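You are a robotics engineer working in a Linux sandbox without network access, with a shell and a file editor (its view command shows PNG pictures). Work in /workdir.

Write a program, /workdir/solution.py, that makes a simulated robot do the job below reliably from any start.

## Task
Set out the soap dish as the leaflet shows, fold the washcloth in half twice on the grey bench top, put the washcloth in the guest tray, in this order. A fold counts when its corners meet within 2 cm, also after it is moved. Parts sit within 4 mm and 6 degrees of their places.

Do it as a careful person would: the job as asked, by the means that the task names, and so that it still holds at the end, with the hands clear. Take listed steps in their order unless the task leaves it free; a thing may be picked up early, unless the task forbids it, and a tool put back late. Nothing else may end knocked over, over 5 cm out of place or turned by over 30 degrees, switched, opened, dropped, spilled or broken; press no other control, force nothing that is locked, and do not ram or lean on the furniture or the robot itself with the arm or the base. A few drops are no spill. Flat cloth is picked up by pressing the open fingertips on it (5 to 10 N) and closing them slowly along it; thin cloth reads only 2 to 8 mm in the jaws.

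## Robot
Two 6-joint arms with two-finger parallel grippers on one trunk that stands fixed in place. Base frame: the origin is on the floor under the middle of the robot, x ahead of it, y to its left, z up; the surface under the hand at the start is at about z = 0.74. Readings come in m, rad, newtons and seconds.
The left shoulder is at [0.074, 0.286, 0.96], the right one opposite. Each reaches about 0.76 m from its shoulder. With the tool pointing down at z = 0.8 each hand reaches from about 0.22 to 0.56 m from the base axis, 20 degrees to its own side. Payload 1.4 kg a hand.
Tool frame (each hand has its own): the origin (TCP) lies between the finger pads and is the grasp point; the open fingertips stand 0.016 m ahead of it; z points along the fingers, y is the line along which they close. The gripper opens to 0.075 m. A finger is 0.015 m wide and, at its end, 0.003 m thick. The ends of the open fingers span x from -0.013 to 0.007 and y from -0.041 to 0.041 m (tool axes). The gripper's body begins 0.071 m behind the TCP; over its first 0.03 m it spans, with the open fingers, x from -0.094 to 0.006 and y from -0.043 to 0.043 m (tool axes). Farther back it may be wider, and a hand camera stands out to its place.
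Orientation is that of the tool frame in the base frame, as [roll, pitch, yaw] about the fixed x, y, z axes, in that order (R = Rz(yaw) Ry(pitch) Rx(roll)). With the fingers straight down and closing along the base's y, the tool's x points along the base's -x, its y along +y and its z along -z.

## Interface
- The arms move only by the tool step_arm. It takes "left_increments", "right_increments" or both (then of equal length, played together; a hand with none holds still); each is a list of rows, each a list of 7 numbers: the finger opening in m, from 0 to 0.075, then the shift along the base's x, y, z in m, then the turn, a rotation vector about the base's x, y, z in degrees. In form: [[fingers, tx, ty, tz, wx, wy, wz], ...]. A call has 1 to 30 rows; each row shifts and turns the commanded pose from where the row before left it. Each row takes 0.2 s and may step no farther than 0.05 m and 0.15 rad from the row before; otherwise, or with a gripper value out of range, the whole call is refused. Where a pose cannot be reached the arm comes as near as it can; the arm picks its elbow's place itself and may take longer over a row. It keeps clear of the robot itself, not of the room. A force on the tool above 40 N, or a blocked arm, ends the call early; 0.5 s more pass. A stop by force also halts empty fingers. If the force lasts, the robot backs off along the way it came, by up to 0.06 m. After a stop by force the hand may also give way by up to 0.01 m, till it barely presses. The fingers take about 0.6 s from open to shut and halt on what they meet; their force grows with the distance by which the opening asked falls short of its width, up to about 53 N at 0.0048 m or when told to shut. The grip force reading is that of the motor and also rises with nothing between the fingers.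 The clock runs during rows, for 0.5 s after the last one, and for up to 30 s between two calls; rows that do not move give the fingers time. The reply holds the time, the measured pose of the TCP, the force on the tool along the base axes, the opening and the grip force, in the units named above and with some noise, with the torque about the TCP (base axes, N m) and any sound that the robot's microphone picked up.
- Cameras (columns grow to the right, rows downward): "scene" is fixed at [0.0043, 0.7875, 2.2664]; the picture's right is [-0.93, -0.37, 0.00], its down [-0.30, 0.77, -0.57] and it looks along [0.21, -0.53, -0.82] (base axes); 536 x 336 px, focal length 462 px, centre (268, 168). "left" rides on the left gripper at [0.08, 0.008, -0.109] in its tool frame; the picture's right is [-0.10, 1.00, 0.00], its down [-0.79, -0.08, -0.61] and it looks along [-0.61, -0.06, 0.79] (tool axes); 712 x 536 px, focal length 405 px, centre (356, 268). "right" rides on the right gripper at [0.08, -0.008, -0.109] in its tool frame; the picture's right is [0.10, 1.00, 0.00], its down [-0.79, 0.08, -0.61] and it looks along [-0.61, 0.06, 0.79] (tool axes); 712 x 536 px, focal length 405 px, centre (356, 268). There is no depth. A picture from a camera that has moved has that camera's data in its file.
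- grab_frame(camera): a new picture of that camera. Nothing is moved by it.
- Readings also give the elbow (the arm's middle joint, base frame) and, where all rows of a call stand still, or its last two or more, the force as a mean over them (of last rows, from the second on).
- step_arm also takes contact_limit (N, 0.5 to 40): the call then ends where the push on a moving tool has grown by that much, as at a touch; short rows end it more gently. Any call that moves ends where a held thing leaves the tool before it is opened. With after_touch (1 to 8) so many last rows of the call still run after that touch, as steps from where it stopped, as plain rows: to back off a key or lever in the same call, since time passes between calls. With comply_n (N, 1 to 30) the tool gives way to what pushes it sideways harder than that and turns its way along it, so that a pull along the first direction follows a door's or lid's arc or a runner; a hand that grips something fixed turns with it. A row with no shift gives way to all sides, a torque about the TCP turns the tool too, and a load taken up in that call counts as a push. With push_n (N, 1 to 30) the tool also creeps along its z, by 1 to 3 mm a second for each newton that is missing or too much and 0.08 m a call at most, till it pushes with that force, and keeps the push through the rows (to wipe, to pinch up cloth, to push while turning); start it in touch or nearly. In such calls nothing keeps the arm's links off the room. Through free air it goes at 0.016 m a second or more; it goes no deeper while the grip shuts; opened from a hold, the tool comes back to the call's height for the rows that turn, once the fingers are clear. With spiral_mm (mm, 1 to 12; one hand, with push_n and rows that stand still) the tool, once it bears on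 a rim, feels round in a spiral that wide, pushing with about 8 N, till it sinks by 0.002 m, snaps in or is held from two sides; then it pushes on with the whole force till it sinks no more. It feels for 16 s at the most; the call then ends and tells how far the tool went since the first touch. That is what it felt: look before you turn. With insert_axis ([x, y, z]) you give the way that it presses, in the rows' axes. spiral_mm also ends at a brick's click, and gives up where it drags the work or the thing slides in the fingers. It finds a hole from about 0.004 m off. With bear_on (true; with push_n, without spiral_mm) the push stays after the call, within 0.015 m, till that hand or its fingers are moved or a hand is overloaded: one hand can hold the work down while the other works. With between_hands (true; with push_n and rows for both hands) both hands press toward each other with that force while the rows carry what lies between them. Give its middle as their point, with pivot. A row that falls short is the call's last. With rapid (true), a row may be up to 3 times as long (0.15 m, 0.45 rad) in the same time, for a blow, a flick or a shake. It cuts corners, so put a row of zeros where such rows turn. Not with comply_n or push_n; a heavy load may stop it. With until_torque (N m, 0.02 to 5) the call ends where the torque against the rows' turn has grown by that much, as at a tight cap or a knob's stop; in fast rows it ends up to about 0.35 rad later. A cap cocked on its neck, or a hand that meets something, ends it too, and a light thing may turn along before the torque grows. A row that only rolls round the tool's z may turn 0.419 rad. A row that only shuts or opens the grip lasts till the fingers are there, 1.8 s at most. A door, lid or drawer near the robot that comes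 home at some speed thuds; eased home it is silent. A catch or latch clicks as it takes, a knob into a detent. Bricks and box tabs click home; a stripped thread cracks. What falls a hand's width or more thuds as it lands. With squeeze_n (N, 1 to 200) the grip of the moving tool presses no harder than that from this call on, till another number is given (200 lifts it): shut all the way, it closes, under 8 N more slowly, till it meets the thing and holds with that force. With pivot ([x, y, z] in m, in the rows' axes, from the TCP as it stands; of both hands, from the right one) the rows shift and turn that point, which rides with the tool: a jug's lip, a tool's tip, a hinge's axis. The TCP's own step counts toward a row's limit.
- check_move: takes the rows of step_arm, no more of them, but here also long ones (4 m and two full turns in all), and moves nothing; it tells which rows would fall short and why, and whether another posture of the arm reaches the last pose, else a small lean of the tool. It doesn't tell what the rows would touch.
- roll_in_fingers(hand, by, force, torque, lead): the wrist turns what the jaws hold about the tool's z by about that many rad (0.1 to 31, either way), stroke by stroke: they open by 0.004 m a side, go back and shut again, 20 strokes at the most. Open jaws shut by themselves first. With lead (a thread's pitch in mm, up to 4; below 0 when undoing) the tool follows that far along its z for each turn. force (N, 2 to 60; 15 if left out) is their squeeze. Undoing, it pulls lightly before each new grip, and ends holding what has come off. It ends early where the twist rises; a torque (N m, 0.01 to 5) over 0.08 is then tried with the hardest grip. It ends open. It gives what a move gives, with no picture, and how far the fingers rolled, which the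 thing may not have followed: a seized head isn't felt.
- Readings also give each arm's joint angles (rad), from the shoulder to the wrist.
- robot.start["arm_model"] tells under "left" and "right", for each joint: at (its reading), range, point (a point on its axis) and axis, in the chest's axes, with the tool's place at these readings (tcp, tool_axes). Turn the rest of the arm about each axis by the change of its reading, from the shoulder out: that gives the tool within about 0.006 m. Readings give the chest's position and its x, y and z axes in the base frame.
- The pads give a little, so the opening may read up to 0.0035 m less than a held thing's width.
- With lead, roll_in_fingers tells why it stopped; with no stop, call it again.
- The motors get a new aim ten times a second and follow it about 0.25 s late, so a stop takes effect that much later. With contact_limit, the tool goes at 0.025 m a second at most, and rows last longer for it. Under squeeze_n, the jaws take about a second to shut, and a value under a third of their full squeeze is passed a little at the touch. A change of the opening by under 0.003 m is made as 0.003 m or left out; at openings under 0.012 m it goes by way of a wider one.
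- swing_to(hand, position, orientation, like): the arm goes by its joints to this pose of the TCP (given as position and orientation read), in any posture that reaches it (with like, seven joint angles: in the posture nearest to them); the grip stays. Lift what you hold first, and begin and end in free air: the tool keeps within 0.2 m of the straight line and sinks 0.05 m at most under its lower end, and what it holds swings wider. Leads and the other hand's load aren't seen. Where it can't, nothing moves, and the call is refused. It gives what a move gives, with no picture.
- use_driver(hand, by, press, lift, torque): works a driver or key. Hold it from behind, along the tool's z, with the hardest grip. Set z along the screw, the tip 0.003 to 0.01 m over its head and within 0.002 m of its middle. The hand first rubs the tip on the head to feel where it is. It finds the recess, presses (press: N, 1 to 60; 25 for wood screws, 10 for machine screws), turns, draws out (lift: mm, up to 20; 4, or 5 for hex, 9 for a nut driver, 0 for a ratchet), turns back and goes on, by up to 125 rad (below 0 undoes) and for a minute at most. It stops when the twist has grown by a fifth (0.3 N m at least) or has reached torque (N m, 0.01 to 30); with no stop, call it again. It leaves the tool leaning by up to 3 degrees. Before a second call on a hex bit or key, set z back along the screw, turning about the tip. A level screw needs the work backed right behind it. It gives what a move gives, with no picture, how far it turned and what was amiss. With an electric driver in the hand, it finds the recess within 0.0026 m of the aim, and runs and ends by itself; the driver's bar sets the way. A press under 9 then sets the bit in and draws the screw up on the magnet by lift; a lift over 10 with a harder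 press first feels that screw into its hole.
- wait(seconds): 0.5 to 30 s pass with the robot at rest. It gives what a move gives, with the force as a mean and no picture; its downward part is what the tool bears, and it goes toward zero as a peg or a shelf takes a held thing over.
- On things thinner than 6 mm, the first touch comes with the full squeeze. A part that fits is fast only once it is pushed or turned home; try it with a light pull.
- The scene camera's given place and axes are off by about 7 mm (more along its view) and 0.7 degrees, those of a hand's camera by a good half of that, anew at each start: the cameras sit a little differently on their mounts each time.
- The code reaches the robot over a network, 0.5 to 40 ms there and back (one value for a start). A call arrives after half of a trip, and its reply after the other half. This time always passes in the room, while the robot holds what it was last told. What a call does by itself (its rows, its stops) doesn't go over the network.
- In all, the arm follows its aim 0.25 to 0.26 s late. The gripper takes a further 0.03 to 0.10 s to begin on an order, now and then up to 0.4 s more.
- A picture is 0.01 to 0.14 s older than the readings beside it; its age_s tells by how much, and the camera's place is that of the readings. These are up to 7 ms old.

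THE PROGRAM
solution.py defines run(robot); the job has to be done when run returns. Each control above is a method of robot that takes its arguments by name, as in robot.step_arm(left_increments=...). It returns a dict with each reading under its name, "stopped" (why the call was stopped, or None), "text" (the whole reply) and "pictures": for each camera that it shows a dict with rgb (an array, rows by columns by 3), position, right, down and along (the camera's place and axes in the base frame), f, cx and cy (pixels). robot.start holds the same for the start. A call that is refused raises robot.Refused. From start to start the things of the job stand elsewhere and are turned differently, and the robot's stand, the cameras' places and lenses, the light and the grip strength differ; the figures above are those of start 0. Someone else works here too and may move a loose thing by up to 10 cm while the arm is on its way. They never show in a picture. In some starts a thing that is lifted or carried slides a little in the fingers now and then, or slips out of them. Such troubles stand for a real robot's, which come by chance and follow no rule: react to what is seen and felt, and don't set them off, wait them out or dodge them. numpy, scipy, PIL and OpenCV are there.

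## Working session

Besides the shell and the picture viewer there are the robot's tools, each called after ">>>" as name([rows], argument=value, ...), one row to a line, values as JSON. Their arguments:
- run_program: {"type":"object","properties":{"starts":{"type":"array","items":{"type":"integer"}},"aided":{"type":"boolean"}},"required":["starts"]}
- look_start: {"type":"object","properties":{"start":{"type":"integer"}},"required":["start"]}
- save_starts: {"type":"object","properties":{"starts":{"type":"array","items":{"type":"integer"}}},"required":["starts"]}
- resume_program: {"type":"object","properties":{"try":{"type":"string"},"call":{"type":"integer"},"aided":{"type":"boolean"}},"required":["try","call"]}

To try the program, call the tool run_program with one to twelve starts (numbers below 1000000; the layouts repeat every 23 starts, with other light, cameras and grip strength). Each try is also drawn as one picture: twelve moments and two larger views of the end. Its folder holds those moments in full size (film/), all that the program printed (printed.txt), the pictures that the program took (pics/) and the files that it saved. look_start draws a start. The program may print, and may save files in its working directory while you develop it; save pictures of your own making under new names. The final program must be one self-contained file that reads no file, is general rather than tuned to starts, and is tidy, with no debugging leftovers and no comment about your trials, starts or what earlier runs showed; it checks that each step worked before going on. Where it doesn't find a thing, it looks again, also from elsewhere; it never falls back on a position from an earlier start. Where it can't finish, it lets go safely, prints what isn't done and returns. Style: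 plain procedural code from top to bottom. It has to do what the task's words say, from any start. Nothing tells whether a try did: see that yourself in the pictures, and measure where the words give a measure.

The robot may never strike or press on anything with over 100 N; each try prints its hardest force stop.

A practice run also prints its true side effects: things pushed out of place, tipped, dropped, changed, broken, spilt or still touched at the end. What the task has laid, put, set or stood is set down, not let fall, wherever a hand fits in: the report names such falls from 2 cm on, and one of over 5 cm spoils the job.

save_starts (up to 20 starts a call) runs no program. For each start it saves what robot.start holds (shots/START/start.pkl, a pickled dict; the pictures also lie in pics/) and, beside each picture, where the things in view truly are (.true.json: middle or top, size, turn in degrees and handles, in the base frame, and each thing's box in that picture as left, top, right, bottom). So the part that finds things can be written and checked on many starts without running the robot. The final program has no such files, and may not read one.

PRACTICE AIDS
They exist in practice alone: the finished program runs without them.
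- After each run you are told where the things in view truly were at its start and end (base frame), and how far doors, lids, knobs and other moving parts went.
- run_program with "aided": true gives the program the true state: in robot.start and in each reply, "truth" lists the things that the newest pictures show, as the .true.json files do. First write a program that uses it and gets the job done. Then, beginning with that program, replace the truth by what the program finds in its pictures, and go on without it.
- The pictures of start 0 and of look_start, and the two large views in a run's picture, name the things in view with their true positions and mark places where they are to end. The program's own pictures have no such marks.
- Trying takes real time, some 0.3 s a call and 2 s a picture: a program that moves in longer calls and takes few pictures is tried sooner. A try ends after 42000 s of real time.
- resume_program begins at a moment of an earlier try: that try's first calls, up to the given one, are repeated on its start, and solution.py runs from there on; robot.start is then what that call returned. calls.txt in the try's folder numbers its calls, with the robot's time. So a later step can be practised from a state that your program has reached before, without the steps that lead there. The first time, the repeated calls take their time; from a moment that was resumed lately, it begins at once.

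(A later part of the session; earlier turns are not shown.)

View /workdir/view/m.png

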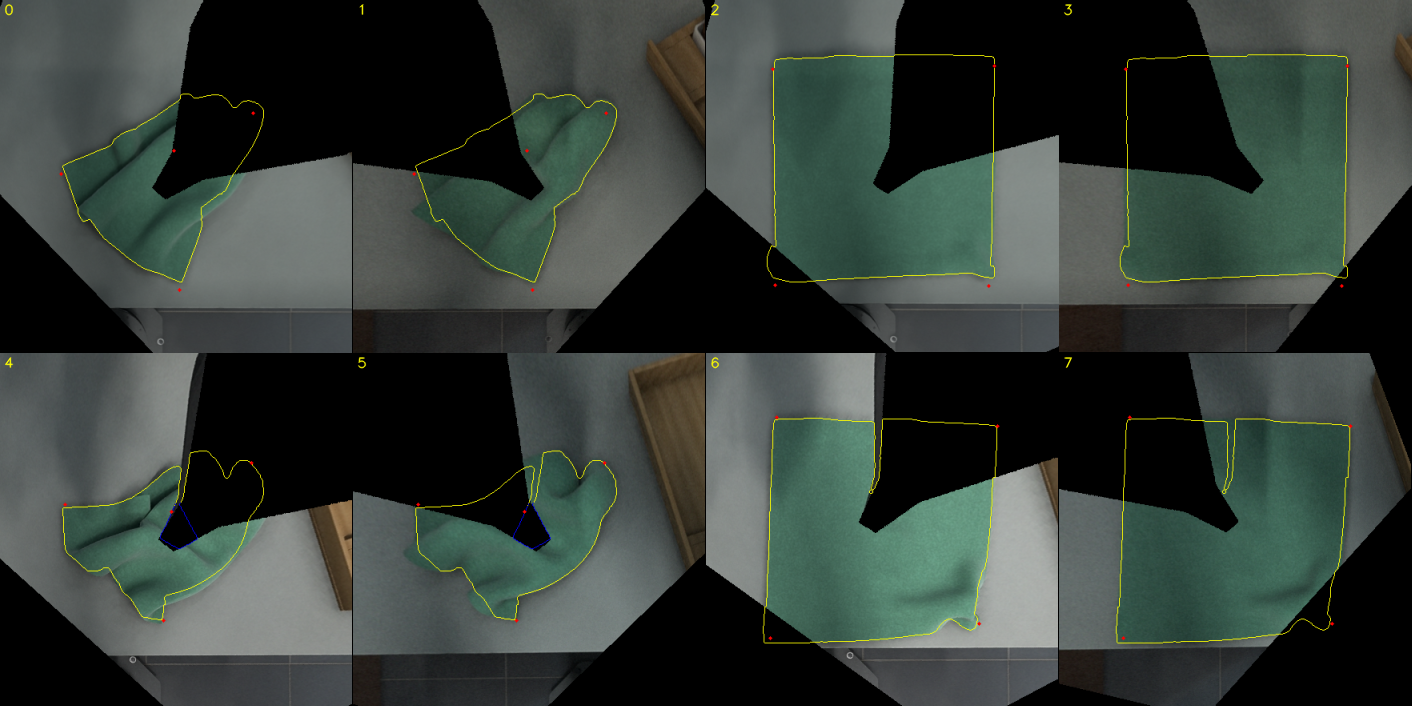

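```bash
cd /workdir && ls && ls src dev runs && wc -l src/* dev/*.py
```

```text
dev
pics
runs
shots
solution.py
src
start0
view
dev:
__pycache__
build.py
c1.py
c2.py
c3.py
cal1.py
cal2.py
cal3.py
cal4.py
cal5.py
cl.py
ctl.py
e1.py
e2.py
e3.py
e4.py
e5.py
e6.py
exp_head.py
fing.py
hooks.py
hv.py
kin.py
lib.py
mont.py
pick.py
t1.py
t10.py
t11.py
t12.py
t13.py
t2.py
t3.py
t4.py
t5.py
t6.py
t7.py
t8.py
t9.py
vis.py

runs:
002_start1
004_start0
005_start5
005_start9
006_start5
007_start5
008_start10
009_start0
009_start14
009_start6
010_start0
010_start15
010_start17
010_start4
011_start0
011_start1
011_start13
011_start14
011_start15
011_start17
011_start2
011_start20
011_start22
011_start4
011_start6
011_start8
012_start0
013_start14
014_start0
015_start0

src:
10_arm.py
20_see.py
30_survey.py
40_parts.py
50_cloth.py
   389 src/10_arm.py
   456 src/20_see.py
   179 src/30_survey.py
   361 src/40_parts.py
    61 src/50_cloth.py
     9 dev/build.py
    11 dev/c1.py
    18 dev/c2.py
    19 dev/c3.py
    15 dev/cal1.py
    22 dev/cal2.py
    35 dev/cal3.py
    18 dev/cal4.py
    53 dev/cal5.py
    70 dev/cl.py
    67 dev/ctl.py
    20 dev/e1.py
    16 dev/e2.py
    17 dev/e3.py
    29 dev/e4.py
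    61 dev/e5.py
    74 dev/e6.py
    67 dev/exp_head.py
    36 dev/fing.py
    60 dev/hooks.py
     7 dev/hv.py
    42 dev/kin.py
    44 dev/lib.py
    17 dev/mont.py
    11 dev/pick.py
    25 dev/t1.py
    15 dev/t10.py
    25 dev/t11.py
    27 dev/t12.py
    22 dev/t13.py
    41 dev/t2.py
    16 dev/t3.py
    31 dev/t4.py
    14 dev/t5.py
    13 dev/t6.py
    19 dev/t7.py
    14 dev/t8.py
     7 dev/t9.py
    84 dev/vis.py
  2637 total
```

```bash
cd /workdir && cat src/00* src/10_arm.py
```

```text
"""Sets out the soap dish, folds the washcloth in half twice and lays it in the guest tray.

The arms' readings are some degrees off, so both arms are first calibrated on pictures of the
tray. Every thing is then measured again from close by before it is taken or set down, and each
step is checked in a new picture. Lengths are in m, angles in rad, places in the base frame.
"""
import cv2
import numpy as np
from scipy import ndimage
from scipy.optimize import least_squares
from scipy.spatial.transform import Rotation

HANDS = ("left", "right")
OTHER = {"left": "right", "right": "left"}
BENCH_Z = 0.74
UP = np.array([0.0, 0.0, 1.0])
DEG = np.pi / 180

ROBOT = {}    # the link to the robot and its last reply
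ARM = {}      # by hand: model, calibration and state of the command
THINGS = {}   # by name: where the thing was last measured
MARKS = {}    # by name: the things that haven't been moved since, as landmarks
SIGHTS = []   # measurements of landmarks, for the calibration
BENCH = {}    # the bench top's front and left edges


# ------------------------------------------------------------------ geometry

def turn(vector):
    return cv2.Rodrigues(np.asarray(vector, float))[0]


def turn_of(matrix):
    return Rotation.from_matrix(matrix).as_rotvec()


def yaw_matrix(yaw):
    return turn([0, 0, yaw])


def yaw_of(matrix):
    return np.arctan2(matrix[1, 0], matrix[0, 0])


def wrap(angle, period=2 * np.pi):
    return (angle + period / 2) % period - period / 2


def unit(vector):
    return vector / (np.linalg.norm(vector, axis=-1, keepdims=True) + 1e-12)


def heading(yaw):
    return np.array([np.cos(yaw), np.sin(yaw), 0.0])


def compose(a, b):
    """Poses are pairs of a position and a rotation matrix."""
    return a[0] + a[1] @ b[0], a[1] @ b[1]


def inverse(a):
    return -a[1].T @ a[0], a[1].T


def flat_pose(x, y, z, yaw):
    return np.array([x, y, z], float), yaw_matrix(yaw)


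def apart(a, b, lever=0.06):
    """The distance of two poses, with their turn counted at this lever."""
    return np.linalg.norm(np.r_[a[0] - b[0], lever * turn_of(a[1] @ b[1].T)])


def raised(pose, height):
    return pose[0] + height * UP, pose[1]


# ------------------------------------------------------------------ the arms

JOINTS = [0, 1, 3, 4, 5, 6]
UPRIGHT = np.array([0, 0, 1, 1, 1, 0]) * np.pi / 2
DOWN = np.diag([-1.0, 1.0, -1.0])
TIP = np.array([-0.001, 0.0, 0.016])   # between the fingertips, in the tool frame
OPEN = 0.075
FRICTION = np.array([0.0055, 0.021, 0.016, 0.010, 0.009, 0.010])   # how far a joint trails
STIFFNESS = np.array([80.0, 80.0, 80.0, 10.0, 10.0, 10.0])         # of the joints, in N m/rad

# Spread of an arm's errors: joint zeros, shift and tilt of its base, shift and turn of its hand, sag.
ERROR_SPREAD = np.r_[np.array([1, 1.5, 1.5, 3, 3, 3]) * DEG, [0.008] * 3, [0.6 * DEG] * 2,
                     [0.003] * 3, [1.5 * DEG] * 3, [0.02] * 2]


def tool_axes(yaw, lean=0.0, side=0.0):
    """Fingers down and closing across the heading yaw; lean tips them towards that heading."""
    return yaw_matrix(yaw) @ turn([side, 0, 0]) @ turn([0, -lean, 0]) @ DOWN


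def chain(hand, q):
    """The model's TCP pose at these joint angles, with a point and the axis of each joint."""
    arm = ARM[hand]
    pose, points, axes = (np.zeros(3), np.eye(3)), [], []
    for point, axis, angle in zip(arm["point"], arm["axis"], q - arm["at"]):
        points.append(pose[0] + pose[1] @ point)
        axes.append(pose[1] @ axis)
        step = turn(axis * angle)
        pose = compose(pose, (point - step @ point, step))
    return compose(pose, arm["tcp"]), np.array(points), np.array(axes)


def model_joints(hand, positions, axes):
    """Joint angles that give these TCP poses in the model; a stretched arm where too far."""
    tcp, points, joint_axes = ARM[hand]["upright"]
    wrist = np.array([points[3, 0], points[3, 1], points[4, 2]])
    fore = points[3] - points[2]
    upper, lower = np.linalg.norm(points[2] - points[1]), np.linalg.norm(fore)
    w = positions + axes @ (DOWN.T @ (wrist - tcp[0])) - np.r_[points[0, :2], points[1, 2]]
    swing = np.arctan2(w[:, 1], w[:, 0])
    local = Rotation.from_rotvec(np.outer(-swing, UP)).as_matrix() @ axes @ DOWN.T
    pitch = np.arctan2(local[:, 0, 2], local[:, 2, 2])
    tilt = -np.arcsin(np.clip(local[:, 1, 2], -1, 1))
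    roll = np.arctan2(local[:, 1, 0], local[:, 1, 1])
    drop = points[3, 2] - wrist[2]
    out = np.hypot(w[:, 0], w[:, 1]) - (points[1, 0] - points[0, 0]) + drop * np.sin(pitch)
    high = w[:, 2] + drop * np.cos(pitch)
    bend = np.arccos(np.clip((out ** 2 + high ** 2 - upper ** 2 - lower ** 2) / (2 * upper * lower), -1, 1))
    shoulder = np.arctan2(out, high) - np.arctan2(lower * np.sin(bend), upper + lower * np.cos(bend))
    elbow = bend - np.arctan2(fore[0], fore[2])
    return UPRIGHT + np.c_[swing * np.sign(joint_axes[0, 2]), shoulder, elbow, pitch - shoulder - elbow,
                           tilt * np.sign(joint_axes[4, 0]), roll * np.sign(joint_axes[5, 2])]


def sag_levers(q):
    """Rough level distance of the wrist from the shoulder and from the elbow."""
    fore = 0.25 * np.sin(q[..., 1] + q[..., 2] - 0.24)
    return np.stack([0.26 * np.sin(q[..., 1]) + fore - 0.35, fore - 0.2], -1)


def error_frames(hand):
    error, shoulder = ARM[hand]["error"], ARM[hand]["upright"][1][1]
    tilt = turn([error[9], error[10], 0])
    return (shoulder - tilt @ shoulder + error[6:9], tilt), (TIP + error[11:14], turn(error[14:17]))


def tip_pose(hand, q, with_twists=False):
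    """Calibrated pose of the fingertips; on request also its twist for each of the arm's errors."""
    error, levers = ARM[hand]["error"], sag_levers(q)
    base, mount = error_frames(hand)
    tcp, points, axes = chain(hand, q + error[:6] + np.r_[0, error[17:] * levers, 0, 0, 0])
    pose = compose(compose(base, tcp), mount)
    if not with_twists:
        return pose
    joints = np.c_[np.cross(axes, pose[0] - base[0] - points @ base[1].T), axes]
    level, none = np.eye(3)[:2], np.zeros((3, 3))
    return pose, np.r_[joints, np.c_[np.eye(3), none], np.c_[np.cross(level, pose[0] - points[1]), level],
                       np.c_[pose[1].T, none], np.c_[none, pose[1].T], joints[1:3] * levers[:, None]].T


def joints_for(hand, poses):
    """Joint readings that put the fingertips at these poses, and how much room the joints have left."""
    error = ARM[hand]["error"]
    base, mount = (inverse(frame) for frame in error_frames(hand))
    positions, axes = np.array([p[0] for p in poses]), np.array([p[1] for p in poses])
    q = model_joints(hand, (positions + axes @ mount[0]) @ base[1].T + base[0], base[1] @ axes @ mount[1])
    q -= error[:6]
    q[:, 1:3] -= error[17:] * sag_levers(q)
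    low, high = ARM[hand]["range"].T
    return np.clip(q, low, high), np.minimum(q - low, high - q).min(1)


def in_reach(hand, poses, room=0.03):
    return joints_for(hand, poses)[1].min() > room


def hand_pose(hand):
    return tip_pose(hand, ARM[hand]["q"])


def read_tcp(reply, hand):
    return (np.array(reply[hand + "_position"]),
            Rotation.from_euler("xyz", reply[hand + "_orientation"]).as_matrix())


def take_reading(reply):
    ROBOT["reply"] = reply
    for hand in HANDS:
        position, axes = read_tcp(reply, hand)
        ARM[hand]["q"] = model_joints(hand, position[None], axes[None])[0]
        ARM[hand]["width"] = reply[hand + "_grip_width"]


def camera_pose(picture):
    axes = np.array([picture["right"], picture["down"], picture["along"]], float).T
    return np.array(picture["position"], float), Rotation.from_matrix(axes).as_matrix()


def set_up(robot):
    ROBOT["link"] = robot
    for store in (THINGS, MARKS, SIGHTS, BENCH):
        store.clear()
    start = robot.start
    chest = np.array(start["chest position"])
    for hand in HANDS:
        model = start["arm_model"][hand]
        limits = np.array(model["range"])[JOINTS] + np.outer(FRICTION + 0.012, [1, -1])
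        limits[2, 0] = 0.55   # the elbow stays a little bent
        tips = compose(read_tcp(start, hand), (TIP, np.eye(3)))
        ARM[hand] = {
            "at": np.array(model["at"])[JOINTS], "range": limits,
            "point": np.array(model["point"])[JOINTS] + chest, "axis": unit(np.array(model["axis"])[JOINTS]),
            "tcp": (np.array(model["tcp"]) + chest, Rotation.from_matrix(np.array(model["tool_axes"]).T).as_matrix()),
            "camera": compose(inverse(tips), camera_pose(start["pictures"][hand])),
            "error": np.zeros(len(ERROR_SPREAD)), "grip": OPEN}
        forget_lead(hand)
        ARM[hand]["upright"] = chain(hand, UPRIGHT)
    take_reading(start)


# ------------------------------------------------------------------ moving

def forget_lead(hand):
    """After a stop the command stands about at the reading, until the joints show how they trail it."""
    ARM[hand].update(lead=np.zeros(6), bias=np.zeros(6), unsure=np.ones(6, bool))


def send(rows, **options):
    """Plays rows for one or both hands and tells whether they ran in full."""
    count = len(next(iter(rows.values())))
    for first in range(0, count, 30):
        lists = {hand + "_increments": np.asarray(part[first:first + 30], float).tolist()
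                 for hand, part in rows.items()}
        reply = ROBOT["link"].step_arm(**lists, **options)
        take_reading(reply)
        if reply["stopped"] or "out of reach" in reply["text"]:
            for hand in rows:
                forget_lead(hand)
            return False
    return True


def still_rows(openings):
    return [[opening, 0, 0, 0, 0, 0, 0] for opening in openings]


def rows_along(hand, commands):
    """Rows that take the hand's command through these joint angles."""
    arm = ARM[hand]
    poses = [chain(hand, q)[0] for q in [arm["q"] + arm["lead"], *commands]]
    return np.array([np.r_[arm["grip"], b[0] - a[0], turn_of(b[1] @ a[1].T) / DEG] for a, b in zip(poses, poses[1:])])


def send_commands(commands, rest=1, **options):
    rows = {hand: rows_along(hand, path) for hand, path in commands.items()}
    sizes = np.max([np.maximum(np.linalg.norm(r[:, 1:4], axis=1) / 0.049, np.linalg.norm(r[:, 4:], axis=1) / 8.4)
                    for r in rows.values()], axis=0)
    pieces = sizes.astype(int) + 1
    for hand, part in rows.items():
        part[:, 1:] /= pieces[:, None]
        rows[hand] = list(np.repeat(part, pieces, axis=0)) + still_rows([ARM[hand]["grip"]] * rest)
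    if not send(rows, **options):
        return False
    for hand, path in commands.items():
        ARM[hand]["lead"] = path[-1] - ARM[hand]["q"]
    return True


def follow(paths, touching=False, push=0.0, rest=1, **options):
    """Takes the joints along these paths. Each command leads its joint by what friction holds back,
    and by as much more as presses the fingertips down with the force push."""
    commands, ways, biases, before = {}, {}, {}, {hand: ARM[hand]["q"] for hand in paths}
    for hand, path in paths.items():
        aim, lead, way = ARM[hand]["q"], ARM[hand]["lead"] - ARM[hand]["bias"], np.zeros(6)
        biases[hand] = -push * tip_pose(hand, path[-1], True)[1][2, :6] / STIFFNESS
        commands[hand] = []
        for q in path:
            moves = abs(q - aim) > 0.0015
            way = np.where(moves, np.sign(q - aim), way)
            if len(path) == 1:
                pulling = (way * lead > 0.7 * FRICTION) & (way * lead < 1.5 * FRICTION)
                lead = np.where(moves & ~pulling, 0.85 * way * FRICTION, lead)
            else:
                lead = np.where(moves, way * FRICTION, lead)
            aim = np.where(moves, q, aim)
            commands[hand].append(aim + lead + biases[hand])
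        ways[hand] = way
    if not send_commands(commands, rest, **options):
        return False
    for hand in paths:
        arm = ARM[hand]
        arm["bias"] = biases[hand]
        if not touching and not push:
            slid = (ways[hand] != 0) & (abs(arm["q"] - before[hand]) > 0.004)
            arm["lead"] += slid * np.where(arm["unsure"], 1.0, 0.2) * (ways[hand] * FRICTION - arm["lead"])
            arm["unsure"] &= ~slid
    return True


def eased(count):
    """Fractions of a move that starts briskly and ends gently."""
    share = np.arange(1, count + 1) / count
    return np.sin(share * np.pi / 2) if count > 2 else share


def between(a, b, share):
    return a[0] + share * (b[0] - a[0]), turn(share * turn_of(b[1] @ a[1].T)) @ a[1]


def move(targets, step=0.025, within=None, **options):
    """Moves the fingertips in straight lines; with within, goes on until they are that near."""
    starts = {hand: hand_pose(hand) for hand in targets}
    count = 1 + int(max(max(np.linalg.norm(pose[0] - starts[hand][0]) / step,
                            np.linalg.norm(turn_of(pose[1] @ starts[hand][1].T)) / 0.1)
                        for hand, pose in targets.items()))
    done = follow({hand: joints_for(hand, [between(starts[hand], pose, s) for s in eased(count)])[0]
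                   for hand, pose in targets.items()}, **options)
    for _ in range(4 if within else 0):
        off = {hand: joints_for(hand, [pose])[0] for hand, pose in targets.items() if miss(hand, pose) > within}
        if not off:
            break
        done = follow(off, **options)
    return done


def miss(hand, pose):
    return apart(hand_pose(hand), pose)


def nudge(hand, point, shift, yaw=0.0):
    """Shifts a point that rides with the hand by a little, and turns it, with the wrist, which sticks least."""
    pose, twists = tip_pose(hand, ARM[hand]["q"], True)
    speeds = twists[:3, 3:6] + np.cross(twists[3:, 3:6].T, point - pose[0]).T
    change = np.linalg.solve(np.r_[speeds[:2], twists[5:, 3:6]], np.r_[shift[:2], yaw])
    return follow({hand: [np.clip(ARM[hand]["q"] + np.r_[0, 0, 0, change], *ARM[hand]["range"].T)]})


def press(hands, force):
    """Lowers the fingertips onto what is just beneath them, and presses with this force."""
    for _ in range(5):
        before = {hand: hand_pose(hand) for hand in hands}
        follow({hand: joints_for(hand, [raised(before[hand], -0.001)])[0] for hand in hands}, push=force, rest=0)
        if all(before[hand][0][2] - hand_pose(hand)[0][2] < 0.0015 for hand in hands):
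            break


def travel(hand, pose, height=0.0):
    """Goes to a pose by the joints; on the way the fingertips keep above height and both ends."""
    for _ in range(3):
        now, width = hand_pose(hand), ARM[hand]["width"]
        far = np.linalg.norm((pose[0] - now[0])[:2]) > 0.03 or np.linalg.norm(turn_of(pose[1] @ now[1].T)) > 0.4
        floor = max(min(now[0][2], pose[0][2]), height if far else 0.0)
        stops = [ARM[hand]["q"]] + [lifted_joints(hand, end, floor) for end in (now, pose)]
        stops.append(joints_for(hand, [pose])[0][0])
        path = []
        for leg, (a, b) in enumerate(zip(stops, stops[1:])):
            size = np.max(abs(b - a) / [0.08, 0.08, 0.1, 0.12, 0.12, 0.13])
            for share in eased(int(size * 1.3) + 2) if size > 0.02 else ():
                q = a + share * (b - a)
                path.append(lifted_joints(hand, tip_pose(hand, q), floor) if leg == 1 else q)
        if not path or follow({hand: path}, rest=2):
            return True
        if ARM[hand]["grip"] == 0 and ARM[hand]["width"] < 0.7 * width:
            break   # what it held is gone
    return False


def lifted_joints(hand, pose, floor=0.0):
    """Joint angles for this pose, raised to floor if lower; the tool tips outwards to spare the arm."""
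    position = np.r_[pose[0][:2], max(pose[0][2], floor)]
    outwards = unit(np.cross(position - ARM[hand]["point"][0], UP))
    tips = np.arange(0, 1.2, 0.01)
    q, room = joints_for(hand, [(position, turn(outwards * tip) @ pose[1]) for tip in tips])
    return q[np.argmin(tips + 20 * np.maximum(-room, 0) + np.maximum(0.85 - q[:, 2], 0))]


def set_grip(hand, opening, rows=4, **options):
    ARM[hand]["grip"] = opening
    return any(send({hand: still_rows([opening] * rows)}, **options) for _ in range(3))


def back_off(hand, height=0.05):
    move({hand: tip_pose(hand, lifted_joints(hand, raised(hand_pose(hand), height)))}, 0.012)


def park(hand):
    """Takes the arm out to its own side, clear of the other one."""
    yaw = (0.35 if hand == "left" else -0.35)
    pose = np.r_[ARM[hand]["point"][0][:2], 0.98] + 0.22 * heading(yaw), tool_axes(yaw, 5 * DEG)
    if np.linalg.norm(hand_pose(hand)[0] - pose[0]) > 0.04:
        travel(hand, pose, 0.87)cat: 'src/00*': No such file or directory
```

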